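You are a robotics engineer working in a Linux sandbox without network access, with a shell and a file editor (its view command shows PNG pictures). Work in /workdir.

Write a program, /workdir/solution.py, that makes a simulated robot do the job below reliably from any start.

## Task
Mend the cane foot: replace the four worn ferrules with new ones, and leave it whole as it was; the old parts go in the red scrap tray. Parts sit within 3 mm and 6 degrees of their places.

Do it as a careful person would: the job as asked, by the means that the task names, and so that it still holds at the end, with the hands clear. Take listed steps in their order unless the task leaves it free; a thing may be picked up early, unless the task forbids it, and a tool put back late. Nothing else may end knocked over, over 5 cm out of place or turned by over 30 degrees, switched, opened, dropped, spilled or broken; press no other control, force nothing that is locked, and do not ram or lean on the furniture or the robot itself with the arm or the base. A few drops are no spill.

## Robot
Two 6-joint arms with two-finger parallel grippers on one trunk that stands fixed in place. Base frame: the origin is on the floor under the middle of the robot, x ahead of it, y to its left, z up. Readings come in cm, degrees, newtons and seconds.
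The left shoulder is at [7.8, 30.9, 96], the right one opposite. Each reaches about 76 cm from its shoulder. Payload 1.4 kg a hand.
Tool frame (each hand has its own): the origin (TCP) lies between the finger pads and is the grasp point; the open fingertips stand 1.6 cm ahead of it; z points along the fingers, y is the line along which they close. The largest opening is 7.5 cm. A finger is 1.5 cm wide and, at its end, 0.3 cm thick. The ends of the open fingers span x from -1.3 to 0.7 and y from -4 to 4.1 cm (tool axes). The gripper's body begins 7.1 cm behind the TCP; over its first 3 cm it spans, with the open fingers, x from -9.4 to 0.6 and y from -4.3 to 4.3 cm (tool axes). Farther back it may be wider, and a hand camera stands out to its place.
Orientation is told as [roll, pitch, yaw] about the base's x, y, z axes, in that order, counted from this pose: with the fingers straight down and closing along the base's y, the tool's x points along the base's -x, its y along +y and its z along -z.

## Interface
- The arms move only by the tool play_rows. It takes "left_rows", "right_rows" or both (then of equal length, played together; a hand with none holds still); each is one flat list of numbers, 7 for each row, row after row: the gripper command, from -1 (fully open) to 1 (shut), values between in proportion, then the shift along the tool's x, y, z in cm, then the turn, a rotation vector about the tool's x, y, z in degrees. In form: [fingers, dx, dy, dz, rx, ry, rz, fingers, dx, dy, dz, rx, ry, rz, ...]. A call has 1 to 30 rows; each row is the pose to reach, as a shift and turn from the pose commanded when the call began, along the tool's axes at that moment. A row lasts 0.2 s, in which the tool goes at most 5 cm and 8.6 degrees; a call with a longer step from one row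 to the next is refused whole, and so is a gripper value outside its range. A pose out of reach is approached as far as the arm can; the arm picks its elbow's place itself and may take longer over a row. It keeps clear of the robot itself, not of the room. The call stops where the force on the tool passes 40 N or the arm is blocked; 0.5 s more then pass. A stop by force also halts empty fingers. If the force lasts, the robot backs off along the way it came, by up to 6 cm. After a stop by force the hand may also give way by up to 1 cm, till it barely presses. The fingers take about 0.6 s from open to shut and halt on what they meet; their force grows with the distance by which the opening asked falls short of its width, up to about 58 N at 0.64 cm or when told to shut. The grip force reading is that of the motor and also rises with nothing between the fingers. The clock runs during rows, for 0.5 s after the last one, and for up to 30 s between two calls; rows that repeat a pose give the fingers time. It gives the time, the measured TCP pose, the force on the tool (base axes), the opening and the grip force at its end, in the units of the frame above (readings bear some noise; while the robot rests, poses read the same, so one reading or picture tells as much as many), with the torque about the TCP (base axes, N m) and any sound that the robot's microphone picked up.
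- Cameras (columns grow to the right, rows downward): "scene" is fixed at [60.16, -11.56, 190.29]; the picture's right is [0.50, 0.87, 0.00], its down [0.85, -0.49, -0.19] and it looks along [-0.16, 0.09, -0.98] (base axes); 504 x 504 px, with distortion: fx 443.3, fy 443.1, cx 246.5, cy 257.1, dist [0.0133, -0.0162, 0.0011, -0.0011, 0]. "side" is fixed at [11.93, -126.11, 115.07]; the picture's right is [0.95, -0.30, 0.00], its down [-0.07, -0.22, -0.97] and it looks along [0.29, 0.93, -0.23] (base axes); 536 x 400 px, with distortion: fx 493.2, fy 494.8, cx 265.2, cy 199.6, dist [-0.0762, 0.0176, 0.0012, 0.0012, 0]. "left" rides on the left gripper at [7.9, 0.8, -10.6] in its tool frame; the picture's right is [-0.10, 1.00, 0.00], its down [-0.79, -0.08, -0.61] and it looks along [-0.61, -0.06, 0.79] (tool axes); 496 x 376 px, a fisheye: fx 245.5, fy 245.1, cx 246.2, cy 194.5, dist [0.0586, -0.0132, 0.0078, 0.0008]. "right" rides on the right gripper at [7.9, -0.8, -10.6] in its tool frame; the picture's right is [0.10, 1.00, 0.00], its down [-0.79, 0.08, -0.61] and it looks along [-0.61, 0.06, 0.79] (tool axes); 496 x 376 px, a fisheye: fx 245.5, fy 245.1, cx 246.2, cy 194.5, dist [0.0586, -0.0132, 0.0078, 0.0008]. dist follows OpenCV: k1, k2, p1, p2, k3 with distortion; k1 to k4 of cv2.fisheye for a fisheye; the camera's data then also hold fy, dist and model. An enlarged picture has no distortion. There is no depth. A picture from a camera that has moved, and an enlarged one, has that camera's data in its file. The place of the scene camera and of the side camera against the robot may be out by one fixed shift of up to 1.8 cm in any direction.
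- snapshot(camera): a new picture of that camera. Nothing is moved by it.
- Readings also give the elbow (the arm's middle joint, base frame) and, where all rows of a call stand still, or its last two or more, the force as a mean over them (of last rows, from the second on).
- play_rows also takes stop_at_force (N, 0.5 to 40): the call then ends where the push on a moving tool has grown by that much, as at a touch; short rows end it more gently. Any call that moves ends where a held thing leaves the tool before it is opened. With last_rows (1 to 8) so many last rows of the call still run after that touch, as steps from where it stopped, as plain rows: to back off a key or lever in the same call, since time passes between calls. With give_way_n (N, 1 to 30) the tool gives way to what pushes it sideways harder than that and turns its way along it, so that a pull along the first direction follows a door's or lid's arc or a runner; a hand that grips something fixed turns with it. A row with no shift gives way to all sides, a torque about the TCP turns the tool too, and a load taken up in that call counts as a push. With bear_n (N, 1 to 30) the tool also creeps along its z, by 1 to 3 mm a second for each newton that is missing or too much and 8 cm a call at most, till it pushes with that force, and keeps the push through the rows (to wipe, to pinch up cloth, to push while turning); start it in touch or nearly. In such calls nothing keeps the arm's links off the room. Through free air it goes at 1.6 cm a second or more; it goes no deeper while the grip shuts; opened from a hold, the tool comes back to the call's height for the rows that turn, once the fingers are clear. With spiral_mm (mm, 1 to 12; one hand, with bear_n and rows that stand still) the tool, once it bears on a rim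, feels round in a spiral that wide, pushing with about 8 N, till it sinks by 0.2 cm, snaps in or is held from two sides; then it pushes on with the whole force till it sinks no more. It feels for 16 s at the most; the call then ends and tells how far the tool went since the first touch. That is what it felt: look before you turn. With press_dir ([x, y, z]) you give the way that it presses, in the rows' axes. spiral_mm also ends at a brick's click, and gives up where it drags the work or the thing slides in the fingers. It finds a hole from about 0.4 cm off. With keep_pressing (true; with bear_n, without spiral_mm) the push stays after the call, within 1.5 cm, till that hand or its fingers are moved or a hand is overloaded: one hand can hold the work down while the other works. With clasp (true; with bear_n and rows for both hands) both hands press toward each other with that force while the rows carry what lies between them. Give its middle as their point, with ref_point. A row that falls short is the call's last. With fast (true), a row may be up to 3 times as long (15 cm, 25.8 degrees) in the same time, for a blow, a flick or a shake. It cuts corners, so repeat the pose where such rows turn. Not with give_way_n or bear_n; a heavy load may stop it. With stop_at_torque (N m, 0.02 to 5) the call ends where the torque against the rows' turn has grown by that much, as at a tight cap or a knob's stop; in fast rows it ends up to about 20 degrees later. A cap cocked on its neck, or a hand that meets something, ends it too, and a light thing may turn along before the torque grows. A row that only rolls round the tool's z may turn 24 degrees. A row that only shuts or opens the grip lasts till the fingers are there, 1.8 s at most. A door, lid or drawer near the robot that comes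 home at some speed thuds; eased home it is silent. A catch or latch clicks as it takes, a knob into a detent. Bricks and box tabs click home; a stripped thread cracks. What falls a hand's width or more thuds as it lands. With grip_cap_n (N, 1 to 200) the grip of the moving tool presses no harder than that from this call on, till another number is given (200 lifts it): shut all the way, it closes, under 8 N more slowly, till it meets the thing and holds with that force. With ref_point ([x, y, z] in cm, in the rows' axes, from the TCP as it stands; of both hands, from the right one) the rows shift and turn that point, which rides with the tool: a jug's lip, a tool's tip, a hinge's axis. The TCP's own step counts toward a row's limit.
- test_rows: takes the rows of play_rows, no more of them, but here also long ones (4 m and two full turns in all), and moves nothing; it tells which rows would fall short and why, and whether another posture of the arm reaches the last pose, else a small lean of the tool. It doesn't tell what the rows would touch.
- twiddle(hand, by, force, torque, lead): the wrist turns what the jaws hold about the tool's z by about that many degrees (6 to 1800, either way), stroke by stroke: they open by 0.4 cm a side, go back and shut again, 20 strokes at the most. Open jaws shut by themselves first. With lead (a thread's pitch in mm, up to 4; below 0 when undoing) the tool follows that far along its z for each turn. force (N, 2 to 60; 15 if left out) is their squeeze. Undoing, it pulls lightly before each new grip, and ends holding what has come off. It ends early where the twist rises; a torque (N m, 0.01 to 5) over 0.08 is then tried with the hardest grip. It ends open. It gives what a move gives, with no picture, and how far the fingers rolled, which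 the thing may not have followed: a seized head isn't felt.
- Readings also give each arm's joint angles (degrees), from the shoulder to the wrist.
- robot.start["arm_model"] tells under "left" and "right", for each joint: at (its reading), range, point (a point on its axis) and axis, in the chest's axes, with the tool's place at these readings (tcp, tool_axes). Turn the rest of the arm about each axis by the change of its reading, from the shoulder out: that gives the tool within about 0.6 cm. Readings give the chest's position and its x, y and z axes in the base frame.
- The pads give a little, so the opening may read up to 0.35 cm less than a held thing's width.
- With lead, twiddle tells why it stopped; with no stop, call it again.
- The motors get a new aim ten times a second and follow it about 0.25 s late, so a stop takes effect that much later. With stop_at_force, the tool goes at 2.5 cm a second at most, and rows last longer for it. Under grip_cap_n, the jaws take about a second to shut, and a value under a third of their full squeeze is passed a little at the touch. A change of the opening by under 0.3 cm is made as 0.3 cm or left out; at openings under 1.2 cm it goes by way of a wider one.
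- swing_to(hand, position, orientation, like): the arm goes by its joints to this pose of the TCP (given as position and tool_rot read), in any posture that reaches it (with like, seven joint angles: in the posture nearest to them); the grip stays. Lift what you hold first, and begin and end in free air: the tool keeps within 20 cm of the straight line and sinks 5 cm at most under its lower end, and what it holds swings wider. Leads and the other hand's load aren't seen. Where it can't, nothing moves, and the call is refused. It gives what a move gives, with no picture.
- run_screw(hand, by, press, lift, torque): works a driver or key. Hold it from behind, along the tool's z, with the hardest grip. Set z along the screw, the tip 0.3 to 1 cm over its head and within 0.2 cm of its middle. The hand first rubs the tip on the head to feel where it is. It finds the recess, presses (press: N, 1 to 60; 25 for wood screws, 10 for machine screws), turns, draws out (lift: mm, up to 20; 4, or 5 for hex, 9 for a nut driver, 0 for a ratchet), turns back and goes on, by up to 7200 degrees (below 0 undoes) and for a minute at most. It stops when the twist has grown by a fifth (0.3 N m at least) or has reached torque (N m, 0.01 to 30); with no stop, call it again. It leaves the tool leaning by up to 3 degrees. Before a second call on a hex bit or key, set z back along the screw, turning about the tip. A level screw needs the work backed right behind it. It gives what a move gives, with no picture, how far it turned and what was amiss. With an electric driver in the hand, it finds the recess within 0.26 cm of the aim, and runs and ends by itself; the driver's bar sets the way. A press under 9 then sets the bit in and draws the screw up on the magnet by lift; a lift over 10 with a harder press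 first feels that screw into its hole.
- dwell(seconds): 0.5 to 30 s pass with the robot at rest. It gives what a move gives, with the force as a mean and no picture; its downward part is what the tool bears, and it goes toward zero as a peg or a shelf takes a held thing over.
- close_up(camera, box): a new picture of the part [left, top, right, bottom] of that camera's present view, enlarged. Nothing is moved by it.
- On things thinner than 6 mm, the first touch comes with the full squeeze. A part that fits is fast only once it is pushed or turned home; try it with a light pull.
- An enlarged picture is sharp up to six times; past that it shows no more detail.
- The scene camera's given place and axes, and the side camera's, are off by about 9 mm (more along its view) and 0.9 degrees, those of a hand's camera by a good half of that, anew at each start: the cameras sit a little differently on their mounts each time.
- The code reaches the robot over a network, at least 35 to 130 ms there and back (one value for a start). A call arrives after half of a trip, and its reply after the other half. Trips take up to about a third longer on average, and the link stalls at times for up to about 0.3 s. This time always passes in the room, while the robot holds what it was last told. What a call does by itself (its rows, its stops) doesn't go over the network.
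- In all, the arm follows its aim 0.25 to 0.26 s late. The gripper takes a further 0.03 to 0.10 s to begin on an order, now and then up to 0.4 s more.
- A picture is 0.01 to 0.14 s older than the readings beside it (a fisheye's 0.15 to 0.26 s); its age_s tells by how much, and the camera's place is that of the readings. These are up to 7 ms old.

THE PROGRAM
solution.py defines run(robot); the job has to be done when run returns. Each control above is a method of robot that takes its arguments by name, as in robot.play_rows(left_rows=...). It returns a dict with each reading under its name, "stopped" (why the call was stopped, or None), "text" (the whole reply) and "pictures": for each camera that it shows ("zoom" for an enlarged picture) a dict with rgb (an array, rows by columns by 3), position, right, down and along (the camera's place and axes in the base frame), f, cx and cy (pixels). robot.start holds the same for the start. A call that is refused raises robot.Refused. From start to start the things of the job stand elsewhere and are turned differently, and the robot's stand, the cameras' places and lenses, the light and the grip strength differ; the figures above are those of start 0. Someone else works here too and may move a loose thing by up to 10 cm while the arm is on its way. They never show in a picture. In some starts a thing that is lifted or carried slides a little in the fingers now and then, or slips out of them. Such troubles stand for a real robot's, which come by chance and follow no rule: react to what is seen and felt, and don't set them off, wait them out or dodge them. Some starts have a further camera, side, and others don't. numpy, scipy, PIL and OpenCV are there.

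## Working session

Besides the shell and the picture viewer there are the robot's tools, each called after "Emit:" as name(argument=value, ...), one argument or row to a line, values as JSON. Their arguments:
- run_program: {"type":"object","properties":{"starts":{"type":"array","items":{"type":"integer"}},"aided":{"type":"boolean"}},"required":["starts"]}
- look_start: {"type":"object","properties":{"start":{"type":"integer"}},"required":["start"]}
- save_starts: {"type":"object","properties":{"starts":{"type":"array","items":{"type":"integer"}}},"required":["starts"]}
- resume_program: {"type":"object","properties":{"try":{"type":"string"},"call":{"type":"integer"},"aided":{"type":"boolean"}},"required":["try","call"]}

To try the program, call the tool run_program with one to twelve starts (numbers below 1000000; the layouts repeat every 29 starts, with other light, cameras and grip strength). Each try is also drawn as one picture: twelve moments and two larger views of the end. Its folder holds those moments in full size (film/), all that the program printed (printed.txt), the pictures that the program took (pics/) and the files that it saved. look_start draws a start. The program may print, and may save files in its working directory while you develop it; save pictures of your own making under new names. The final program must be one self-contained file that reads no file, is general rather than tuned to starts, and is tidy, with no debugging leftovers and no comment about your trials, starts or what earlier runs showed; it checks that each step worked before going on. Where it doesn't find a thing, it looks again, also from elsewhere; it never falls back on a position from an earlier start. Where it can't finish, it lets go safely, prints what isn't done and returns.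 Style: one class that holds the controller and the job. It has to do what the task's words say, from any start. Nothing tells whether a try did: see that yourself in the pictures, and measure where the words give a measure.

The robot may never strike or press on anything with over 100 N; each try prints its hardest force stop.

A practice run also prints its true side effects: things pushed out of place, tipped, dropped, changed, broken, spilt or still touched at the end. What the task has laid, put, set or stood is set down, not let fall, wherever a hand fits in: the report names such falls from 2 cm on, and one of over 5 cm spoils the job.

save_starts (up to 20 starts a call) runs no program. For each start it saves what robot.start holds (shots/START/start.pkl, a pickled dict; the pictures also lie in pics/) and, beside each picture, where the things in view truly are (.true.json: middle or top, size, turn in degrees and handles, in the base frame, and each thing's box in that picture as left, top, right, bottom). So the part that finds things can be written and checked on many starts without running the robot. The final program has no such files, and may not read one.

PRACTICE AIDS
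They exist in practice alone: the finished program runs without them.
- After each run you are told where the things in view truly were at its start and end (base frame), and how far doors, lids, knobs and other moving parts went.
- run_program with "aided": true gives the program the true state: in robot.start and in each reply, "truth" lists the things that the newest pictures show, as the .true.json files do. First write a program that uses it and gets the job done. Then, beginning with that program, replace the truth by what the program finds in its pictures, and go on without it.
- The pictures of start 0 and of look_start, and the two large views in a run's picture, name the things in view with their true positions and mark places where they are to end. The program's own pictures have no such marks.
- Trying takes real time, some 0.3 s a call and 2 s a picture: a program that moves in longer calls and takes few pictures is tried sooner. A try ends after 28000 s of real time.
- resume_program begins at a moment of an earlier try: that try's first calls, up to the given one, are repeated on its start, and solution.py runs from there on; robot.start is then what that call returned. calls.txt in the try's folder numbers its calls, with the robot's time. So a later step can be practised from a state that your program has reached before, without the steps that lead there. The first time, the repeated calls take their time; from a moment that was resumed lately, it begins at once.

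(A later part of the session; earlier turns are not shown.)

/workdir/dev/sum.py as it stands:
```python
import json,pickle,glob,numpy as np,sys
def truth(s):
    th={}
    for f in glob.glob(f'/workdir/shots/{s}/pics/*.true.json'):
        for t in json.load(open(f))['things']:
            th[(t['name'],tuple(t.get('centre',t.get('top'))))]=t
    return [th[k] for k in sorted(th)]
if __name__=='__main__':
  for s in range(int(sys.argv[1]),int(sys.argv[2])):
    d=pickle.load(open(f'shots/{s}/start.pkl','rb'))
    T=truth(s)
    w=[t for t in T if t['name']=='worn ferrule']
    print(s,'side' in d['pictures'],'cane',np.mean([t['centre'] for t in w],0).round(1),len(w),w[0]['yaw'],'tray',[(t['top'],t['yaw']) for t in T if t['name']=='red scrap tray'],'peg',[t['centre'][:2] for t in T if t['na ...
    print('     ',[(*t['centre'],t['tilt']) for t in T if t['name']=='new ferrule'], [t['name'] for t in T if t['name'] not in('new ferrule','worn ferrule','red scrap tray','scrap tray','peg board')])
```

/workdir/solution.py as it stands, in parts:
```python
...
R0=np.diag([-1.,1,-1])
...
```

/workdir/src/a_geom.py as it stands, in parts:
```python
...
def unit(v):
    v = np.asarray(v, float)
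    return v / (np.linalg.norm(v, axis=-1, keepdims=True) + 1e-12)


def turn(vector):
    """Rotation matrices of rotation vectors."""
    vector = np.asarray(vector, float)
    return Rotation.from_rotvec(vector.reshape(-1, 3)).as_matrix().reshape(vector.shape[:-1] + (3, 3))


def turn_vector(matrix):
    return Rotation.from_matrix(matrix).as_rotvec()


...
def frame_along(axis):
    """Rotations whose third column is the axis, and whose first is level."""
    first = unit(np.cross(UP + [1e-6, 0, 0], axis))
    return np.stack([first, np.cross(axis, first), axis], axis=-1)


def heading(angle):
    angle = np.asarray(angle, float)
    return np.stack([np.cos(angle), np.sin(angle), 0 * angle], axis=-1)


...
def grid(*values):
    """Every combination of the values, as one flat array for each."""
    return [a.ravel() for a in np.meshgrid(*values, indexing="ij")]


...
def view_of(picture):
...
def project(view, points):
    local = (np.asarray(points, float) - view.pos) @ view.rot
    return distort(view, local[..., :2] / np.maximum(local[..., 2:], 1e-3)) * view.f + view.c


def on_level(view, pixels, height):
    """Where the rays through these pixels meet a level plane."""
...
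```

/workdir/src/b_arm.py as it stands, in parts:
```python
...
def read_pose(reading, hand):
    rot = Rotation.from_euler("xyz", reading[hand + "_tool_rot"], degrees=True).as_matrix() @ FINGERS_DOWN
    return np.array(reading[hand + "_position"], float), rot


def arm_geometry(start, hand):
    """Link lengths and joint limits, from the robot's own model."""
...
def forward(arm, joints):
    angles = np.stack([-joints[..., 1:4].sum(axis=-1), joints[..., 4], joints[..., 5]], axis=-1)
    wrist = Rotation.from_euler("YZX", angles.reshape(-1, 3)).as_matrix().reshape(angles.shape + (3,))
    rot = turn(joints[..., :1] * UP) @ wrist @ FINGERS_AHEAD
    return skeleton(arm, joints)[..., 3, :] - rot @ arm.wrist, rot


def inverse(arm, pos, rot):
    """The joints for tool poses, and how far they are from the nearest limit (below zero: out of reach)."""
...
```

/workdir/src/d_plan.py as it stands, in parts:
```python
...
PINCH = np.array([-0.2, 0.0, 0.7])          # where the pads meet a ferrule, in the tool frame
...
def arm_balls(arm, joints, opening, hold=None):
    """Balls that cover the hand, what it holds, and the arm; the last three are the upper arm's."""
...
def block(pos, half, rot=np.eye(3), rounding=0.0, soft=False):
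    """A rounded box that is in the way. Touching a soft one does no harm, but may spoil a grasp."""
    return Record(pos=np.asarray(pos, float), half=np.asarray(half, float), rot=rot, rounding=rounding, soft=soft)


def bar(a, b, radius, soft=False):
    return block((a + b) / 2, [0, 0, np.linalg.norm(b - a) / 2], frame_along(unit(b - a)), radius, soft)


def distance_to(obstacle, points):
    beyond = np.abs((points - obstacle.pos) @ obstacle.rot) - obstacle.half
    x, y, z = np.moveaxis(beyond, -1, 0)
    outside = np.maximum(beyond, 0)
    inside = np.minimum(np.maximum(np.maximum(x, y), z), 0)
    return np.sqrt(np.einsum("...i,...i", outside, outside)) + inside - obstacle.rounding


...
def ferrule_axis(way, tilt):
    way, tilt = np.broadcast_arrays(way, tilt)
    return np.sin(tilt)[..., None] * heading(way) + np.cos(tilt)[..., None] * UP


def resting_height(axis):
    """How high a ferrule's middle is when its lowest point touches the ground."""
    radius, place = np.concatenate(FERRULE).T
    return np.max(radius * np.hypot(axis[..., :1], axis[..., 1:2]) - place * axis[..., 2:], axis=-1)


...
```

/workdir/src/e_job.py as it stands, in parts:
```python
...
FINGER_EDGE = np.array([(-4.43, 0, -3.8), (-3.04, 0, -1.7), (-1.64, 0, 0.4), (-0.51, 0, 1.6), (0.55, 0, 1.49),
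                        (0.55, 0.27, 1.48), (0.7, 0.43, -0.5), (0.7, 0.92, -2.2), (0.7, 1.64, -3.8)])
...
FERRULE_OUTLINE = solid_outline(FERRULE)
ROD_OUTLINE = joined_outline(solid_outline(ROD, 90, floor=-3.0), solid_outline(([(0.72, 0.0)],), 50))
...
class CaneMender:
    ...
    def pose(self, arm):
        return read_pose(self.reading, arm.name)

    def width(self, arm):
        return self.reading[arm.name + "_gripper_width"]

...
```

```bash
cd /workdir; cat > dev/build.py <<'E'
import re,sys
parts=[open(f'/workdir/src/{n}.py').read() for n in('a_geom','b_arm','c_scene','d_plan','e_job')]
s=parts[0]+''.join(re.sub(r'^from \w+ import \*\n','',p) for p in parts[1:])
for extra in sys.argv[1:]: s+='\n\n'+open(f'/workdir/dev/{extra}.py').read()
open('/workdir/solution.py','w').write(s)
E
cat > dev/dbg.py <<'E'
# ---- development logging (not part of the final program)
import time as _time, pickle as _pickle, traceback as _tb
np.set_printoptions(suppress=True, linewidth=200, precision=2)
_LOG = []
_fit = fit_outline
_JOB = []
def _t():
    return _JOB[0].reading.get("t", 0) if _JOB else 0
def fit_outline(view, outline, pos, rots, spread, lean, shade, **k):
    r = _fit(view, outline, pos, rots, spread, lean, shade, **k)
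    kind = "ferrule" if outline is FERRULE_OUTLINE else "rod" if outline is ROD_OUTLINE else "fingers"
    _LOG.append(("fit", getattr(view, "number", -1), kind, dict(pos=pos, rots=np.array(rots), spread=spread, lean=lean, shade=shade, **k), vars(r).copy()))
    print(f"      fit#{getattr(view, 'number', -1)} {kind} {r.score:.2f} at {r.pos} d {r.pos - pos} axis {r.axis}")
    return r
class Logged(CaneMender):
    def __init__(self, robot):
        self.calls = 0
        super().__init__(robot)
        _JOB[:] = [self]
    def look(self, camera, point=None, radius=None):
        v = super().look(camera, point, radius)
        self.calls += 1
        v.number = self.calls
        d = {k: x for k, x in vars(v).items() if k not in ("slopes", "rgb", "hidden")}
        d["jpg"] = cv2.imencode(".png", v.rgb)[1]; d["hidden"] = cv2.imencode(".png", v.hidden.astype(np.uint8))[1]
        _LOG.append(("view", self.calls, d, {a.name: a.joints for a in self.arms}, self.reading.get("truth")))
        return v
    def send(self, arm, aims):
        ok = super().send(arm, aims)
        self.calls += -(-len(aims) // 30)
        r = self.reading
        _LOG.append(("play", self.calls, arm.name, aims, arm.joints, {k: x for k, x in r.items() if k not in ("pictures", "text")}))
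        heard = [l for l in r.get("text", "").split("\n") if "sound" in l or "heard" in l or "click" in l or "thud" in l]
        if not ok or heard: print("      STOP" if not ok else "      HEARD", self.calls, r["stopped"], heard)
        return ok
    def follow(self, arm, stretches, pace=1.0, touch=False):
        ok = super().follow(arm, stretches, pace, touch)
        p, R = forward(arm, np.array(stretches[-1][-1])); q, S = self.pose(arm)
        print(f"    {self.calls} t{_t():.0f} {arm.name[0]} at {q} t {np.degrees(np.arcsin(-S[2, 0])):.0f} az {np.degrees(np.arctan2(-S[0, 1], S[1, 1])):.0f} miss {q - p} F {self.reading[arm.name + '_force']} w {self.width(arm)}" + (" touch" if touch else ""))
        return ok
def _wrap(name):
    def method(self, *a, **k):
        t0 = _time.process_time()
        print(f"{name} #{self.calls} t{_t():.0f}", *[x.pos for x in a if hasattr(x, "pos")])
        r = getattr(CaneMender, name)(self, *a, **k)
        if name == "survey": print("   loose", [(f.pos.round(1).tolist(), "worn" if f.worn else "new") for f in self.loose], "tray", self.tray and self.tray.pos, "board", self.board.pos)
        if name == "register": print("   shift", self.scene_shift, "cane", self.cane.pos, "tray", self.tray)
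        if name == "plan_pick": print("   ->", r[0].name, "hold", r[1].pos, r[1].axis, f"cpu {_time.process_time() - t0:.1f}")
        return r
    setattr(Logged, name, method)
for _n in "find_cane register survey pull_off scrap fetch plan_pick lay_down put_on press_home recover".split(): _wrap(_n)
def run(robot):
    t0 = _time.time()
    try:
        Logged(robot).run()
    except Exception:
        print(_tb.format_exc())
    finally:
        if not getattr(robot, "mock", 0): _pickle.dump(_LOG, open("log.pkl", "wb"))
        print(f"END calls {_JOB[0].calls} t {_t():.0f} cpu {_time.process_time():.0f} wall {_time.time() - t0:.0f}")
E
cat > dev/mock.py <<'E'
import sys,pickle,time,importlib.util,os,io,contextlib
os.environ['OMP_NUM_THREADS']=os.environ['OPENBLAS_NUM_THREADS']='1'
sys.path.insert(0,'/workdir/src');sys.path.insert(0,'/workdir/dev')
from e_job import *
from sum import truth
cv2.setNumThreads(1)
ANG=np.linspace(0,2*np.pi,32,endpoint=False)
def ringpts(rings): return np.concatenate([r*heading(ANG)+s*UP for r,s in rings])
def boxpts(c,h,R=np.eye(3)): return np.asarray(c)+np.c_[tuple(grid(*[[-x,x] for x in h]))]@R.T
class Mock:
    mock=1
    class Refused(Exception): pass
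    def __init__(s,n,seed=0,trouble=0):
        s.rng=g=np.random.default_rng(n*100+seed);s.trouble=trouble
        d=pickle.load(open(f'/workdir/shots/{n%29}/start.pkl','rb'));T=truth(n%29);s.d=d;s.t=0;s.notes=[]
        W=[t for t in T if t['name']=='worn ferrule'];s.legs=np.array([t['centre'] for t in W],float);s.cane=s.legs.mean(0)*[1,1,0]+74*UP;s.cyaw=rad(W[0]['yaw']+90)
        s.f=[Record(pos=p.copy(),axis=UP.copy(),worn=True,leg=k,fast=True,by=None) for k,p in enumerate(s.legs)]
        for t in T:
            if t['name']=='new ferrule': s.f.append(Record(pos=np.array(t['centre'],float),axis=ferrule_axis(g.uniform(0,6.3),rad(t['tilt'])),worn=False,leg=None,fast=False,by=None))
        t=[t for t in T if t['name']=='red scrap tray'][0];s.tray=np.r_[t['top'][:2],74.];s.tyaw=rad(t['yaw']+90)
        B=[t for t in T if t['name']=='peg board'];s.board=np.r_[B[0]['centre'][:2] if B else (60.5,33),74.];s.byaw=rad(B[0]['yaw']) if B else 0.
        s.arm={}
        for h in HANDS:
            a=arm_geometry(d,h);a.q=inverse(a,*read_pose(d,h))[0];a.cmd=read_pose(d,h);a.w=7.49;a.held=None;a.F=np.zeros(3)
            a.fr=FRICTION*g.uniform(.7,1.4,6);a.sag=rad(.25)*g.normal(size=6);a.off=rad([.3,.5,.5,1,1,1.5])*g.normal(size=6)
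            v=view_of(d['pictures'][h]);p,R=a.cmd;a.mount=((v.pos-p)@R,R.T@v.rot);a.tm=(a.mount[0]+.3*g.normal(size=3),turn(rad(.4)*g.normal(size=3))@a.mount[1]);s.arm[h]=a
        v=view_of(d['pictures']['scene']);s.sc=(v.pos+g.normal(size=3)*1.1,turn(rad(.5)*g.normal(size=3))@v.rot)
        s.start={**d,'pictures':{c:s.pic(c) for c in('scene','left','right')}};s.mingap=(9,)
    def true(s,a,q=None): return forward(a,(a.q if q is None else q)+a.off)
    def pic(s,c,box=None):
        P=dict(s.d['pictures'][c]);v=view_of(P)
        if c=='scene': v.pos,v.rot=s.sc
        else:
            a=s.arm[c];p,R=forward(a,a.q);G=R@a.mount[1];P.update(position=p+R@a.mount[0],right=G[:,0],down=G[:,1],along=G[:,2])
            p,R=s.true(a);v.pos,v.rot=p+R@a.tm[0],R@a.tm[1]
        H,W=v.rgb.shape[:2]
        if box is not None:
            z=Record(**vars(v));z.pos=np.zeros(3);z.rot=np.eye(3);xy=on_level(z,np.array([box[:2],box[2:]],float),1.)[:,:2]
            f=W/np.abs(xy[1]-xy[0]).max();cc=W/2-f*xy.mean(0);v.f=np.array([f,f]);v.c=cc;v.model=None;H=W
            P.update(f=f,cx=cc[0],cy=cc[1]);[P.pop(k,0) for k in('fy','dist','model')]
        S=2;im=np.zeros((H*S,W*S,3),np.uint8);im[:]=(85,52,28)
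        def hull(pts,col):
            pts=np.asarray(pts,float);l=(pts-v.pos)@v.rot;pts=pts[l[:,2]>.25*np.linalg.norm(l,axis=1)]
            if len(pts)>2: cv2.fillConvexPoly(im,cv2.convexHull((((project(v,pts)+.5)*S-.5)*8).clip(-2e5,2e5).astype(np.int32)),col,cv2.LINE_8,3)
        R=turn(s.cyaw*UP);o=s.cane+R@[-10.5,23,0] if abs(s.cyaw)<.1 else s.cane+R@[-10.5,23,0]
        if abs(s.cyaw)<.1: o[1]=-18 if s.cane[1]<-40 else -1
        for x in np.arange(2.5,60,5):
            for y in np.arange(-57.5,60,5): hull(boxpts(o+R@[x,y,0],[2.55,2.55,0],R),(215,155,92))
        c0=o+R@[41,10,0];hull(boxpts(c0,[8,20,0],R),(230,215,195))
        for x in(-5,-2,1,4):
            for y in range(-17,18,3): hull(c0+R@[x,y,0]+ringpts([(.5,0)]),(50,45,40))
        Rb=turn(s.byaw*UP);hull(boxpts(s.board,[6.5,6.5,0],Rb),(140,95,50));hull(boxpts(s.board+1.2*UP,[6.25,6.25,0],Rb),(190,130,72))
        Rt=turn(s.tyaw*UP);hull(boxpts(s.tray+1.75*UP,[10,7.5,1.75],Rt),(205,72,52))
        items=[(s.board+Rb@p+2*UP,s.board+Rb@p+ringpts([(.65,1.2),(.65,2.6)]),(140,95,50)) for p in PEG_PLACES]
        hull(boxpts(s.cane+1.9*UP,[3.7,5.2,1.9],R),(70,62,58))
        for L in s.legs:
            e=np.r_[L[:2],79.6];F=frame_along(unit(e-s.cane-4.6*UP));hull(np.vstack([q+ringpts([(.8,0)])@F.T for q in(e,s.cane+4.6*UP)]),(110,62,28))
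        for k,L in enumerate(s.legs):
            far=L+unit(L-v.pos)*.5
            items+=[(far,L+ringpts([(.8,-4.8),(.8,.8)]),(95,52,24)),(L+unit(L-v.pos)*.49,L+ringpts([(.72,.8)]),(165,115,70))]
        for f in s.f:
            F=frame_along(f.axis);col=(150,135,120) if f.worn else (45,42,42)
            items+=[(f.pos,f.pos+ringpts(r)@F.T,col) for r in FERRULE]
            if f.worn and (v.pos-f.pos)@f.axis>2: items+=[(f.pos,f.pos+ringpts([(r,2)])@F.T,c_) for r,c_ in((1.45,(185,168,150)),(.95,(135,120,105)),(.42,(235,220,200)))]
        for h,a in s.arm.items():
            p,R=s.true(a);fg=np.vstack([FINGER_EDGE,[[.7,0,-3.8]]])+[0,a.w/2,0]
            if h==c: items+=[(p+(.6*R[:,2] if a.held else -3*R[:,2])-R[:,0],p+(fg*[1,k,1])@R.T,(30,26,24)) for k in(1,-1)]+[(v.pos,p+boxpts([-4.4,0,-7],[5,5.5,3])@R.T,(30,26,24))]
            elif c=='scene':
                cs,rs=arm_balls(a,a.q+a.off,a.w);items+=[(x,x+ringpts([(r*.8,0)]),(70,68,66)) for x,r in zip(cs,rs)]
        for _,pts,col in sorted(items,key=lambda i:-np.linalg.norm(i[0]-v.pos)): hull(pts,col)
        im=cv2.GaussianBlur(cv2.resize(im,(W,H),interpolation=cv2.INTER_AREA),(0,0),.6)
        P['rgb']=np.clip(im+s.rng.normal(size=im.shape)*2,0,255).astype(np.uint8)
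        if os.environ.get('PICS'): s.npic=getattr(s,'npic',0)+1;cv2.imwrite(f'/tmp/mock_{s.npic:03d}.png',P['rgb'][...,::-1])
        return P
    def snapshot(s,camera): return {'pictures':{camera:s.pic(camera)}}
    def close_up(s,camera,box): return {'pictures':{'zoom':s.pic(camera,box)}}
    def drop(s,f,scatter=0):
        f.by=None
        if f.leg is not None:
            f.pos=np.r_[s.legs[f.leg][:2],84.4 if f.fast else min(f.pos[2],84.9)];f.axis=UP.copy();return
        z=f.pos[2]-resting_height(f.axis)-74
        if z>2 or z<-.8: s.notes.append(f'fall {z:.1f}')
        f.pos=f.pos+np.r_[s.rng.normal(size=2)*scatter,0]
        if abs(f.axis[2])<.8 or scatter: f.axis=ferrule_axis(np.arctan2(f.axis[1],f.axis[0])+s.rng.normal()*(.05+scatter),rad(82))
        else: f.axis=UP*np.sign(f.axis[2])
        if scatter:
            f.pos[0]=max(f.pos[0],41) if abs(s.cyaw)<.1 else f.pos[0]
            while np.linalg.norm((f.pos-s.cane)[:2])<14: f.pos[:2]+=unit((f.pos-s.cane)[:2]+[2,0])
        f.pos[2]=74+resting_height(f.axis)
    def play_rows(s,**k):
        (h,rows),=k.items();h=h[:-5];a=s.arm[h];rows=np.array(rows).reshape(-1,7);p0,R0=a.cmd;stopped=None;assert len(rows)<=30
        st=np.diff(np.vstack([np.zeros(7),rows]),axis=0);Rr=turn(rad(np.vstack([np.zeros(3),rows[:,4:]])))
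        if np.linalg.norm(st[:,1:4],axis=1).max()>5 or np.degrees(np.linalg.norm(turn_vector(Rr[1:]@Rr[:-1].transpose(0,2,1)),axis=1)).max()>8.6: raise s.Refused('row too long')
        for r in rows:
            s.t+=.2;a.cmd=(p0+R0@r[1:4],R0@turn(rad(r[4:])));qc,m=inverse(a,*a.cmd)
            if m<-rad(2.5): s.notes.append(f'limit {np.degrees(m):.0f}')
            free=getattr(a,'free',a.q);want=qc-a.sag;new=np.clip(free,want-a.fr,want+a.fr);new=new+(np.abs(new-free)>1e-4)*rad(.1)*s.rng.normal(size=6);a.free=new;a.q=new;a.F=np.zeros(3)
            p,R=s.true(a);f=a.held
            if f:
                pos,ax=p+R@f.rel[0],R@f.rel[1];fix=np.zeros(3)
                if f.leg is None:
                    for i,L in enumerate(s.legs):
                        m_=pos-2*ax;e=np.linalg.norm((m_-L)[:2])
                        if e<1.8 and m_[2]<85.2:
                            if e<.2 and f.pos[2]-2>84.9-.6 and not f.worn: f.leg=i
                            elif not f.worn: fix[2]=85.2-m_[2];s.notes.append(f'rim {e:.2f}')
                if f.leg is not None:
                    L=s.legs[f.leg];dz=pos[2]-84.4
                    if f.fast and dz>2: f.fast=False
                    if dz<-1.5: f.fast=True
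                    z=84.4 if f.fast else max(pos[2],84.9)
                    if z>87.2: f.leg=None
                    else: fix=np.r_[L[:2],z]-pos
                if fix.any(): a.q=inverse(a,p+fix,R)[0]-a.off;a.F=fix*10
                f.pos,f.axis=pos+fix,ax
                if s.trouble and f.leg is None and s.rng.random()<.006: s.notes.append('SLIP');s.drop(f,3);a.held=None;a.w=0.;stopped='the thing left the tool';break
            w=(1-r[0])*3.75
            if a.held:
                if w>a.w+.3: s.drop(a.held);a.held=None;a.w=w
            else:
                if w<a.w:
                    for f in s.f:
                        l=(f.pos-p)@R;ax=f.axis@R;end=abs(ax[1])>.7;wd=3.85 if end else 3.04
                        along=np.clip(-(l-PINCH)@ax,-1.6,1.6);c=l+(0 if end else along*ax)-PINCH
                        if w<wd and abs(c[1])<1.5 and np.hypot(c[0],c[2])<1.3:
                            s.notes.append(f'g{c.round(1).tolist()}s{along:.1f}') if np.abs(c).max()>.7 else 0
                            ax=np.array([0,np.sign(ax[1]),0.]) if end else unit(ax*[1,0,1]);f.rel=(l*[1,0,1],ax);f.by=h;a.held=f;w=wd;break
                a.w=w
            if s.trouble and not getattr(s,'moved',0):
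                for f in s.f:
                    if not f.worn and f.leg is None and not f.by and np.linalg.norm(f.pos-p)<14 and s.rng.random()<.2: s.moved=1;s.drop(f,4);s.notes.append('MOVED');break
            blocks=[block(s.cane+2*UP,[4,5.5,2],turn(s.cyaw*UP))]+[bar(L-4*UP,L+(1 if any(f.leg==i for f in s.f) else 0)*UP,1.5 if any(f.leg==i for f in s.f) else .8) for i,L in enumerate(s.legs)]
            cs,rs=arm_balls(a,a.q+a.off,a.w);rs=rs-.06*np.maximum(np.linalg.norm(cs-p,axis=1)-2,0).clip(0,15)
            far=np.linalg.norm(cs-p,axis=1)>4.5
            gp=min([((distance_to(b,cs)-rs)[far].min(),'cane') for b in blocks]+[((cs[:,2]-rs).min()-74,'table')])
            s.mingap=min(s.mingap,(round(float(gp[0]),2),gp[1],round(s.t)))
        s.t+=.6;out={'stopped':stopped,'t':s.t,'text':''}
        for h,a in s.arm.items():
            p,R=forward(a,a.q);out.update({h+'_position':p.round(2).tolist(),h+'_tool_rot':Rotation.from_matrix(R@FINGERS_DOWN).as_euler('xyz',degrees=True).round(1).tolist(),h+'_gripper_width':round(a.w,2),h+'_force':a.F.round(1).tolist()})
        return out
if __name__=='__main__':
    trouble=int(os.environ.get('TROUBLE',0));seed=int(os.environ.get('SEED',0))
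    for n in map(int,sys.argv[1:]):
        sp=importlib.util.spec_from_file_location('sol','/workdir/solution.py');m=importlib.util.module_from_spec(sp);sp.loader.exec_module(m)
        r=Mock(n,seed,trouble);t0=time.time();buf=io.StringIO()
        with contextlib.redirect_stdout(buf): m.run(r)
        txt=buf.getvalue();open(f'/tmp/mock_{n}.txt','w').write(txt)
        Rt=turn(r.tyaw*UP)
        print(n,'fitted',sum(f.fast and not f.worn for f in r.f),'scrap',sum(f.worn and (np.abs((f.pos-r.tray)@Rt)[:2]<TRAY_HALF-1.5).all() for f in r.f),'t %.0f'%r.t,'wall %.0f'%(time.time()-t0),'relays',txt.count('lay_down'),'gap',r.mingap,r.notes[:9],[l[20:] for l in txt.split('\n') if l.startswith('Trying')][:4],txt.strip().split('\n')[-2] if 'Traceback' not in txt else txt[-600:],flush=True)
E
python dev/build.py dbg; PICS=1 python dev/mock.py 0; head -c 5000 /tmp/mock_0.txt
```

```text
0 fitted 0 scrap 4 t 296 wall 86 relays 3 gap (0.64, 'table', 90) ['rim 0.58', 'rim 0.62', 'rim 0.24'] ['the bare leg is not to be seen', 'the bare leg is not to be seen', 'the bare leg is not to be seen', 'the bare leg is not to be seen'] ['bare', 'bare', 'bare', 'bare']
      fit#-1 fingers 0.69 at [ 0.37 -0.17  0.  ] d [ 0.37 -0.17  0.  ] axis [ 0. -0.  1.]
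      fit#-1 fingers 0.66 at [-0.32 -0.58 -0.24] d [-0.32 -0.58 -0.24] axis [0.   0.01 1.  ]
find_cane #0 t0
    1 t2 l at [ 21.34  45.54 102.79] t 18 az 45 miss [0.05 0.23 0.21] F [0.0, 0.0, 0.0] w 7.5
    2 t5 r at [ 21.31 -45.52 102.64] t 18 az -45 miss [ 0.01 -0.21  0.06] F [0.0, 0.0, 0.0] w 7.5
      fit#4 ferrule 0.97 at [ 42.76 -32.49  85.8 ] d [ 0.26 -0.01  0.43] axis [-0. -0.  1.]
      fit#4 ferrule 0.97 at [ 42.87 -15.47  85.82] d [0.15 0.   0.45] axis [-0. -0.  1.]
      fit#4 ferrule 0.97 at [ 54.87 -15.54  85.79] d [0.15 0.09 0.42] axis [-0. -0.  1.]
      fit#4 ferrule 0.97 at [ 54.76 -32.57  85.77] d [0.26 0.05 0.4 ] axis [-0. -0.  1.]
register #4 t5
    5 t7 r at [ 42.33 -32.51  96.39] t 12 az -7 miss [-0.01 -0.1  -0.01] F [0.0, 0.0, 0.0] w 7.5
      fit#6 ferrule 0.98 at [ 41.56 -31.22  84.02] d [-1.21  1.24 -1.87] axis [ 0.03 -0.    1.  ]
    7 t9 r at [ 41.23 -31.2   90.54] t 12 az -7 miss [ 0.1  -0.03  0.01] F [0.0, 0.0, 0.0] w 7.5
      fit#8 ferrule 0.98 at [ 41.6  -31.27  83.97] d [ 0.04 -0.05 -0.05] axis [ 0.03 -0.    1.  ]
   shift [-1.17  1.2  -1.91] cane [ 47.65 -22.81  73.57] tray namespace(pos=array([ 52.01, -44.39,  73.57]), yaw=np.float64(3.132640250339161), share=1.0)
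pull_off #8 t9 [ 41.6  -31.27  83.97]
    9 t10 r at [ 41.17 -31.21  90.51] t 12 az 0 miss [0.01 0.06 0.02] F [0.0, 0.0, 0.0] w 7.5
      fit#10 ferrule 0.96 at [ 41.59 -31.26  83.97] d [-0.01  0.01 -0.  ] axis [ 0.03 -0.    1.  ]
    11 t12 r at [ 41.28 -31.32  85.65] t 10 az 0 miss [ 0.07 -0.06  0.15] F [0.0, 0.0, 0.0] w 4.8
    13 t16 r at [ 41.12 -31.3   91.5 ] t 10 az 0 miss [-0.15 -0.03 -0.09] F [0.0, 0.0, 0.0] w 3.04 touch
scrap #13 t16
    14 t19 r at [ 45.16 -42.21  83.47] t 10 az 0 miss [ 0.01  0.12 -0.07] F [0.0, 0.0, 0.0] w 3.04
    16 t20 r at [ 45.   -42.34  77.21] t 10 az -0 miss [-0.15 -0.01 -0.13] F [0.0, 0.0, 0.0] w 3.04 touch
    18 t23 r at [ 44.85 -42.3   83.17] t 9 az -0 miss [-0.15  0.04 -0.04] F [0.0, 0.0, 0.0] w 4.2
pull_off #18 t23 [ 41.7  -14.27  83.97]
    19 t26 r at [ 41.45 -14.51  90.65] t 12 az 23 miss [ 0.15 -0.07  0.16] F [0.0, 0.0, 0.0] w 7.5
      fit#20 ferrule 0.98 at [ 41.58 -14.65  83.94] d [-0.13 -0.38 -0.04] axis [0.03 0.01 1.  ]
    21 t28 r at [ 41.09 -14.77  85.31] t 10 az 23 miss [-0.13  0.03 -0.15] F [0.0, 0.0, 0.0] w 4.8
    23 t32 r at [ 41.19 -14.87  91.28] t 10 az 22 miss [ 0.06 -0.01 -0.03] F [0.0, 0.0, 0.0] w 3.04 touch
scrap #23 t32
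    24 t36 r at [ 50.72 -42.61  83.58] t 10 az 15 miss [-0.01 -0.13  0.04] F [0.0, 0.0, 0.0] w 3.04
    26 t38 r at [ 50.74 -42.56  77.46] t 10 az 15 miss [ 0.01 -0.08  0.12] F [0.0, 0.0, 0.0] w 3.04 touch
    28 t40 r at [ 50.63 -42.5   83.17] t 10 az 15 miss [-0.01  0.03 -0.06] F [0.0, 0.0, 0.0] w 4.2
pull_off #28 t40 [ 53.6  -31.35  83.97]
    29 t42 r at [ 53.19 -31.29  90.34] t 15 az -0 miss [ 0.03  0.06 -0.12] F [0.0, 0.0, 0.0] w 7.5
      fit#30 ferrule 0.97 at [ 53.64 -31.19  83.78] d [ 0.04  0.16 -0.19] axis [ 0.03 -0.    1.  ]
    31 t44 r at [ 53.31 -31.11  85.49] t 13 az 0 miss [0.06 0.08 0.21] F [0.0, 0.0, 0.0] w 4.8
    33 t48 r at [ 53.23 -31.1   91.34] t 13 az 0 miss [-0.07  0.11 -0.07] F [0.0, 0.0, 0.0] w 3.04 touch
scrap #33 t48
    34 t51 r at [ 56.14 -42.38  83.45] t 20 az 0 miss [ 0.03  0.05 -0.07] F [0.0, 0.0, 0.0] w 3.04
    36 t53 r at [ 56.08 -42.37  77.19] t 20 az 0 miss [-0.03  0.06 -0.13] F [0.0, 0.0, 0.0] w 3.04 touch
    38 t55 r at [ 56.03 -42.36  83.26] t 20 az 0 miss [-0.05  0.01  0.07] F [0.0, 0.0, 0.0] w 4.2
pull_off #38 t55 [ 53.7  -14.35  83.97]
    39 t58 r at [ 53.27 -14.58  90.41] t 21 az 15 miss [-0.   -0.12 -0.01] F [0.0, 0.0, 0.0] w 7.5
      fit#40 ferrule 0.97 at [ 53.56 -14.48  83.68] d [-0.15 -0.13 -0.29] axis [0.03 0.01 1.  ]
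    41 t60 r at [ 53.18 -14.56  85.24] t 19 az 15 miss [0.01 0.02 0.1 ] F [0.0, 0.0, 0.0] w 4.8
    43 t64 r at [ 53.13 -14.58  91.04] t 19 az 15 miss [-0.03  0.03 -0.02] F [0.0, 0.0, 0.0] w 3.04 touch
scrap #43 t64
    44 t68 r at [ 48.44 -46.42  83.3 ] t 30 az 15 miss [-0.13  0.11 -0.19] F [0.0, 0.0, 0.0] w 3.04
    46 t70 r at [ 48.6  -46.49  77.19] t 30 az 15 miss [ 0.03  0.04 -0.1 ] F [0.0, 0.0, 0.0] w 3.04 touch
    48 t73 r at [ 48.64 -46.51  83.25] t 30 az 15 miss [ 0.04 -0.02  0.06] F [0.0, 0.0, 0.0] w 4.2
survey #48 t73
    49 t76 r at [ 21.24 -45.36 102.66] t 18 az -45 miss [-0.06 -0.05  0.08] F [0.0, 0.0, 0.0] w 4.2
      fit#51 ferrule 1.00 at [47.38 19.84 75.18] d [ 0.05 -0.16  0.11] axis [-0.12  0.98  0.13]
      fit#52 ferrule 1.00 at [51.03 45.53 75.09] d [ 0.03 -0.14  0.01] axis [0.96 0.25 0.14]
      fit#53 ferrule 1.00 at [60.11 -1.94 75.08] d [0.11 0.06 0.01] axis [0.98 0.1  0.15]
      fit#54 ferrule 1.00 at [40.86 43.27 75.11] d [0.19 0.27 0.04] axis [-0.64 -0.75  0.14]
      fit#55 ferrule 1.00 at [ 49.27 -46.86  75.53] d [-0.4  -0.53  0.46] axis [-0.  0.  1.]
      fit#55 ferrule 1.00 at [ 45.31 -42.75  75.41] d [ 1.31 -0.08  0.34] axis [-0. -0.  1
```

```bash
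cd /workdir; wc -l src/*.py dev/*.py; cat src/a_geom.py
```

```text
   292 src/a_geom.py
    84 src/b_arm.py
   165 src/c_scene.py
   144 src/d_plan.py
   692 src/e_job.py
    15 dev/a1.py
    27 dev/a2.py
    11 dev/a3.py
    26 dev/a4.py
    17 dev/a5.py
    11 dev/a6.py
    63 dev/a7.py
    21 dev/b1.py
     7 dev/b2.py
    20 dev/b3.py
    67 dev/base0.py
     5 dev/build.py
    23 dev/c1.py
    10 dev/c2.py
    15 dev/c3.py
    18 dev/cam0.py
    60 dev/dbg.py
    21 dev/e1.py
    12 dev/e2.py
    25 dev/e3.py
    46 dev/kin.py
   149 dev/mock.py
    12 dev/mont.py
    14 dev/sum.py
    19 dev/vis.py
  2091 total
"""Mend a four-legged cane foot: pull off the worn ferrules, scrap them, push on new ones.

Lengths are in cm and angles in radians, unless a name or comment says degrees.
A ferrule's axis points from its open mouth to its head.
"""
from itertools import chain
from types import SimpleNamespace as Record

import cv2
import numpy as np
from scipy.linalg import block_diag
from scipy.spatial.transform import Rotation

HANDS = ("left", "right")
UP = np.array([0.0, 0.0, 1.0])
FINGERS_DOWN = np.diag([-1.0, 1.0, -1.0])
rad = np.radians

# The parts. A solid is a list of convex pieces, each a list of (radius, place along the axis).
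FERRULE = ([(1.2, -2.0), (1.4, 0.85)], [(1.4, 0.85), (1.6, 1.05), (1.6, 1.85), (1.45, 2.0)])
ROD = ([(0.8, -3.6), (0.8, 0.0)],)      # the straight end of a leg, from its top down


# ---------------------------------------------------------------- geometry

def unit(v):
    v = np.asarray(v, float)
    return v / (np.linalg.norm(v, axis=-1, keepdims=True) + 1e-12)


def turn(vector):
    """Rotation matrices of rotation vectors."""
    vector = np.asarray(vector, float)
    return Rotation.from_rotvec(vector.reshape(-1, 3)).as_matrix().reshape(vector.shape[:-1] + (3, 3))


def turn_vector(matrix):
    return Rotation.from_matrix(matrix).as_rotvec()


def turn_between(a, b):
    """The smallest rotation that takes direction a to direction b."""
    return turn(unit(np.cross(a, b)) * angle_between(a, b))


def angle_between(a, b):
    return np.arccos(np.clip(np.sum(unit(a) * unit(b), axis=-1), -1, 1))


def frame_along(axis):
    """Rotations whose third column is the axis, and whose first is level."""
    first = unit(np.cross(UP + [1e-6, 0, 0], axis))
    return np.stack([first, np.cross(axis, first), axis], axis=-1)


def heading(angle):
    angle = np.asarray(angle, float)
    return np.stack([np.cos(angle), np.sin(angle), 0 * angle], axis=-1)


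def tool_rotation(azimuth, tilt, lean=0.0):
    """Fingers pointing down, tipped by tilt toward the azimuth, then leant sideways about that direction."""
    azimuth, tilt, lean = (np.asarray(a, float)[..., None] for a in np.broadcast_arrays(azimuth, tilt, lean))
    return turn(azimuth * UP) @ turn(lean * [1, 0, 0]) @ turn(tilt * [0, -1, 0]) @ FINGERS_DOWN


def grid(*values):
    """Every combination of the values, as one flat array for each."""
    return [a.ravel() for a in np.meshgrid(*values, indexing="ij")]


# ---------------------------------------------------------------- cameras

def view_of(picture):
    u, _, v = np.linalg.svd(np.array([picture["right"], picture["down"], picture["along"]], float).T)
    return Record(rgb=np.asarray(picture["rgb"]), pos=np.array(picture["position"], float), rot=u @ v,
                  f=np.array([picture["f"], picture.get("fy", picture["f"])], float),
                  c=np.array([picture["cx"], picture["cy"]], float),
                  model=picture.get("model"), dist=picture.get("dist"), slopes={},
                  hidden=np.zeros(np.shape(picture["rgb"])[:2], np.float32))


def distort(view, xy):
    """From the ideal image plane to the lens's."""
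    r2 = np.sum(xy ** 2, axis=-1, keepdims=True)
    if view.model == "fisheye":
        r = np.sqrt(r2) + 1e-9
        t = np.arctan(r)
        return xy * t / r * np.polyval([*view.dist[::-1], 1.0], t * t)
    if view.model == "radial":
        k1, k2, p1, p2, k3 = view.dist
        r2 = np.minimum(r2, 1.5)
        slant = 2 * (xy[..., :1] * p2 + xy[..., 1:] * p1)
        return xy * (np.polyval([k3, k2, k1, 1.0], r2) + slant) + r2 * [p2, p1]
    return xy


def project(view, points):
    local = (np.asarray(points, float) - view.pos) @ view.rot
    return distort(view, local[..., :2] / np.maximum(local[..., 2:], 1e-3)) * view.f + view.c


def on_level(view, pixels, height):
    """Where the rays through these pixels meet a level plane."""
    goal = (np.asarray(pixels, float) - view.c) / view.f
    xy = goal.copy()
    for _ in range(20):
        xy = xy + (goal - distort(view, xy))
    ray = np.concatenate([xy, np.ones_like(xy[..., :1])], axis=-1) @ view.rot.T
    return view.pos + ray * (height - view.pos[2]) / ray[..., 2:]


def in_picture(view, pixels, margin=2):
    height, width = view.rgb.shape[:2]
    return np.all((pixels > margin) & (pixels < np.array([width, height]) - 1 - margin), axis=-1)


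def sample(image, pixels):
    """Interpolated values of an image at an array of pixels."""
    flat = np.clip(pixels, -9999, 9999).astype(np.float32).reshape(-1, 2)
    padded = np.resize(flat, (-(-len(flat) // 1000), 1000, 2))
    values = cv2.remap(image, padded, None, cv2.INTER_LINEAR, borderMode=cv2.BORDER_CONSTANT)
    return values.reshape((-1,) + image.shape[2:])[:len(flat)].reshape(pixels.shape[:-1] + image.shape[2:])


def tones(rgb):
    """Log brightness, and warmth (log of red over blue), which shadows hardly lower."""
    rgb = rgb.astype(np.float32) + 10
    return np.dstack([np.log(rgb.mean(axis=2)), np.log(rgb[..., 0] / rgb[..., 2])])


# ---------------------------------------------------------------- fitting outlines to pictures

def solid_outline(solid, count=130, floor=-np.inf):
    """An outline function for a turned solid: points on its silhouette, and outward normals in the picture.

    Whatever lies lower along the axis than floor is left out."""
    angles = np.linspace(0, 2 * np.pi, 96, endpoint=False)
    pieces = [np.concatenate([r * heading(angles) + s * UP for r, s in rings]) for rings in solid]

    def outline(view, pos, rot):
        hulls = []
        for piece in pieces:
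            pixels = project(view, pos + piece @ rot.T)
            order = cv2.convexHull(pixels.astype(np.float32), returnPoints=False).ravel()
            order = np.append(order, order[0])
            hulls.append((piece[order], pixels[order]))
        spacing = sum(np.linalg.norm(np.diff(p, axis=0), axis=1).sum() for _, p in hulls) / count
        points, normals = [], []
        for k, (corners, pixels) in enumerate(hulls):
            steps = np.diff(pixels, axis=0)
            run = np.r_[0, np.cumsum(np.linalg.norm(steps, axis=1))]
            at = np.arange(spacing / 2, run[-1], spacing)
            side = np.searchsorted(run, at) - 1
            part = ((at - run[side]) / (run[side + 1] - run[side]))[:, None]
            point = corners[side] + part * (corners[side + 1] - corners[side])
            pixel = pixels[side] + part * steps[side]
            normal = unit(steps[side, ::-1] * [1, -1])
            normal *= np.sign(np.sum(normal * (pixel - pixels.mean(axis=0)), axis=1))[:, None]
            keep = point[:, 2] > floor
            for _, other in hulls[:k] + hulls[k + 1:]:
                other = other.astype(np.float32)
                keep &= [cv2.pointPolygonTest(other, (float(u), float(v)), True) < -1 for u, v in pixel]
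            points.append(point[keep])
            normals.append(normal[keep])
        return pos + np.concatenate(points) @ rot.T, np.concatenate(normals)

    return outline


def joined_outline(*outlines):
    return lambda view, pos, rot: tuple(map(np.concatenate, zip(*(outline(view, pos, rot) for outline in outlines))))


def line_outline(lines, spacing=0.2):
    """An outline function for fixed polylines; outward is to the left of their way in the picture."""
    starts, ways = [], []
    for line in lines:
        for a, b in zip(line[:-1], line[1:]):
            count = max(1, round(np.linalg.norm(b - a) / spacing))
            starts += [a + (b - a) * (k + 0.5) / count for k in range(count)]
            ways += [unit(b - a)] * count
    starts, ways = np.array(starts), np.array(ways)

    def outline(view, pos, rot):
        points = pos + starts @ rot.T
        along = project(view, points + 0.01 * ways @ rot.T) - project(view, points)
        return points, unit(along[:, ::-1] * [1, -1])

    return outline


def edge_strength(view, pixels, normals, blur, shade):
    """How much the picture looks like the rim of a thing of that shade at each pixel, from about 0 to 1."""
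    blur = 2 ** (round(2 * np.log2(blur)) / 2)
    if blur not in view.slopes:
        smooth = cv2.GaussianBlur(tones(view.rgb), (0, 0), blur) * np.float32(2.5 * blur / 8)
        view.slopes[blur] = np.dstack([cv2.Sobel(smooth, -1, 1, 0), cv2.Sobel(smooth, -1, 0, 1)])
    slopes = sample(view.slopes[blur], pixels)
    nx, ny = normals[:, :1].astype(np.float32), normals[:, 1:].astype(np.float32)
    across = slopes[..., :2] * nx + slopes[..., 2:] * ny
    along = np.abs(slopes[..., :2] * ny - slopes[..., 2:] * nx)
    light, warm = across[..., 0], across[..., 1]
    if shade == "black":
        step = light + 1.5 * warm
    elif shade == "grey":
        step = np.abs(light) + np.maximum(2.5 * warm, -warm)
    else:
        step = 1.5 * np.abs(light) + 1.5 * np.abs(warm)
    return np.maximum(np.tanh((step - 0.7 * (along[..., 0] + along[..., 1])) / 0.6), -0.2)


def linearise(view, outline, pos, rot, basis):
    """The outline's visible pixels, their normals, how they move with each column of the basis, and their share."""
    points, normals = outline(view, pos, rot)
    pixels = project(view, points)
    seen = in_picture(view, pixels, 3) & (sample(view.hidden, pixels) < 0.5)
    points, normals, pixels = points[seen], normals[seen], pixels[seen]
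    moves = basis[:3].T[:, None] + np.cross(basis[3:].T[:, None], points - pos)
    return pixels, normals, (project(view, points + 0.01 * moves) - pixels) / 0.01, seen.mean()


def fit_outline(view, outline, pos, rots, spread, lean, shade, frame=np.eye(3), tries=3):
    """The pose near pos and one of the rots at which the outline best follows the picture's edges.

    spread (cm) and lean (radians) tell how unsure the given pose is along and about the frame's axes.
    The result's score is about 1 for a crisp, whole outline."""
    rng = np.random.default_rng(0)
    basis = block_diag(frame * spread, frame * lean)

    def posed(rot, z):
        change = basis @ z
        return pos + change[:3], turn(change[3:]) @ rot

    def search(rot, z, offsets, blur):
        pixels, normals, motion, _ = linearise(view, outline, *posed(rot, z), basis)
        if len(pixels) < 12:
            return z + offsets, np.full(len(offsets), -1.0), np.zeros((len(offsets), 2))
        some = slice(None, None, max(1, len(pixels) // 50))
        moved = (offsets @ motion[:, some].reshape(6, -1)).reshape(len(offsets), -1, 2)
        score = edge_strength(view, pixels[some] + moved, normals[some], blur, shade).mean(axis=1)
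        return z + offsets, score - 0.006 * np.sum((z + offsets) ** 2, axis=1), moved.mean(axis=1)

    pixels, _, motion, _ = linearise(view, outline, pos, rots[0], basis)
    best = Record(pos=pos, rot=rots[0], axis=rots[0][:, 2], score=0.0, rank=-1.0)
    if len(pixels) < 12:
        return best
    reach = np.sqrt(np.mean(np.sum(motion ** 2, axis=2), axis=1)) + 1e-6
    coarse = float(np.clip(reach.max() / 7, 1.5, np.ptp(pixels, axis=0).max() / 18 + 1.5))
    offsets = rng.normal(size=(max(1200, 7000 // len(rots)), 6)) * np.where(reach > 0.6 * reach.max(), 1.5, 0.9)
    zs, scores, shifts = map(np.concatenate, zip(*(search(rot, np.zeros(6), offsets, coarse) for rot in rots)))
    rots = np.repeat(rots, len(offsets), axis=0)
    for _ in range(tries):
        first = int(np.argmax(scores))
        z, rot, cloud = zs[first], rots[first], np.diag(np.minimum(1.0, 2.5 * coarse / reach))
        scores[(np.linalg.norm(shifts - shifts[first], axis=1) < 3 * coarse) & (rots[:, :, 2] @ rot[:, 2] > 0.8)] = -9
        for blur in np.geomspace(coarse, 1.4, 5):
            tried, score, _ = search(rot, z, rng.normal(size=(500, len(cloud))) @ cloud, blur)
            elite = tried[np.argsort(-score)[:25]]
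            z = elite[:8].mean(axis=0)
            cloud = np.vstack([(elite - z) / 4, np.diag(np.minimum(0.3, 0.3 * blur / reach))])
        for width in (4.0, 3.0, 2.0, 2.0):
            z = z + snap_to_edges(view, *linearise(view, outline, *posed(rot, z), basis)[:3], z, width, shade)
        place, rot = posed(rot, z)
        pixels, normals, _, seen = linearise(view, outline, place, rot, basis)
        if len(pixels) >= 12:
            score = float(edge_strength(view, pixels, normals, 1.4, shade).mean()) * min(1.0, seen / 0.45)
            if score - 0.004 * z @ z > best.rank:
                best = Record(pos=place, rot=rot, axis=rot[:, 2], score=score, rank=score - 0.004 * z @ z)
    return best


def snap_to_edges(view, pixels, normals, motion, z, width, shade):
    """One least-squares step that lays the outline on the nearest edges, to a fraction of a pixel."""
    if len(pixels) < 12:
        return np.zeros(6)
    offsets = np.arange(-width - 1, width + 1.01, 0.5)
    line = pixels + offsets[:, None, None] * normals
    smooth = cv2.GaussianBlur(view.rgb.astype(np.float32), (0, 0), 1.0)
    slope = np.linalg.norm(sample(smooth, line + 0.5 * normals) - sample(smooth, line - 0.5 * normals), axis=2)
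    peak = np.argmax(slope[1:-1] * np.exp(-0.5 * (offsets[1:-1, None] / width) ** 2), axis=0) + 1
    column = np.arange(len(pixels))
    before, top, after = (slope[peak + k, column] for k in (-1, 0, 1))
    found = offsets[peak] + 0.5 * np.clip((after - before) / (2 * (2 * top - before - after) + 1e-6), -1, 1)
    trust = np.clip(edge_strength(view, line[peak, column], normals, 1.4, shade), 0, 1) * 40 / len(pixels)
    trust *= top >= np.maximum(before, after) - 0.5
    slopes = np.sum(motion * normals, axis=2).T
    step = np.zeros(6)
    for scale in (width, width / 2, width / 3, width / 3):
        weight = 4 * trust / (1 + ((found - slopes @ step) / scale) ** 2) ** 2
        step = np.linalg.solve(slopes.T * weight @ slopes + np.eye(6), slopes.T @ (weight * found) - z)
    return step
```

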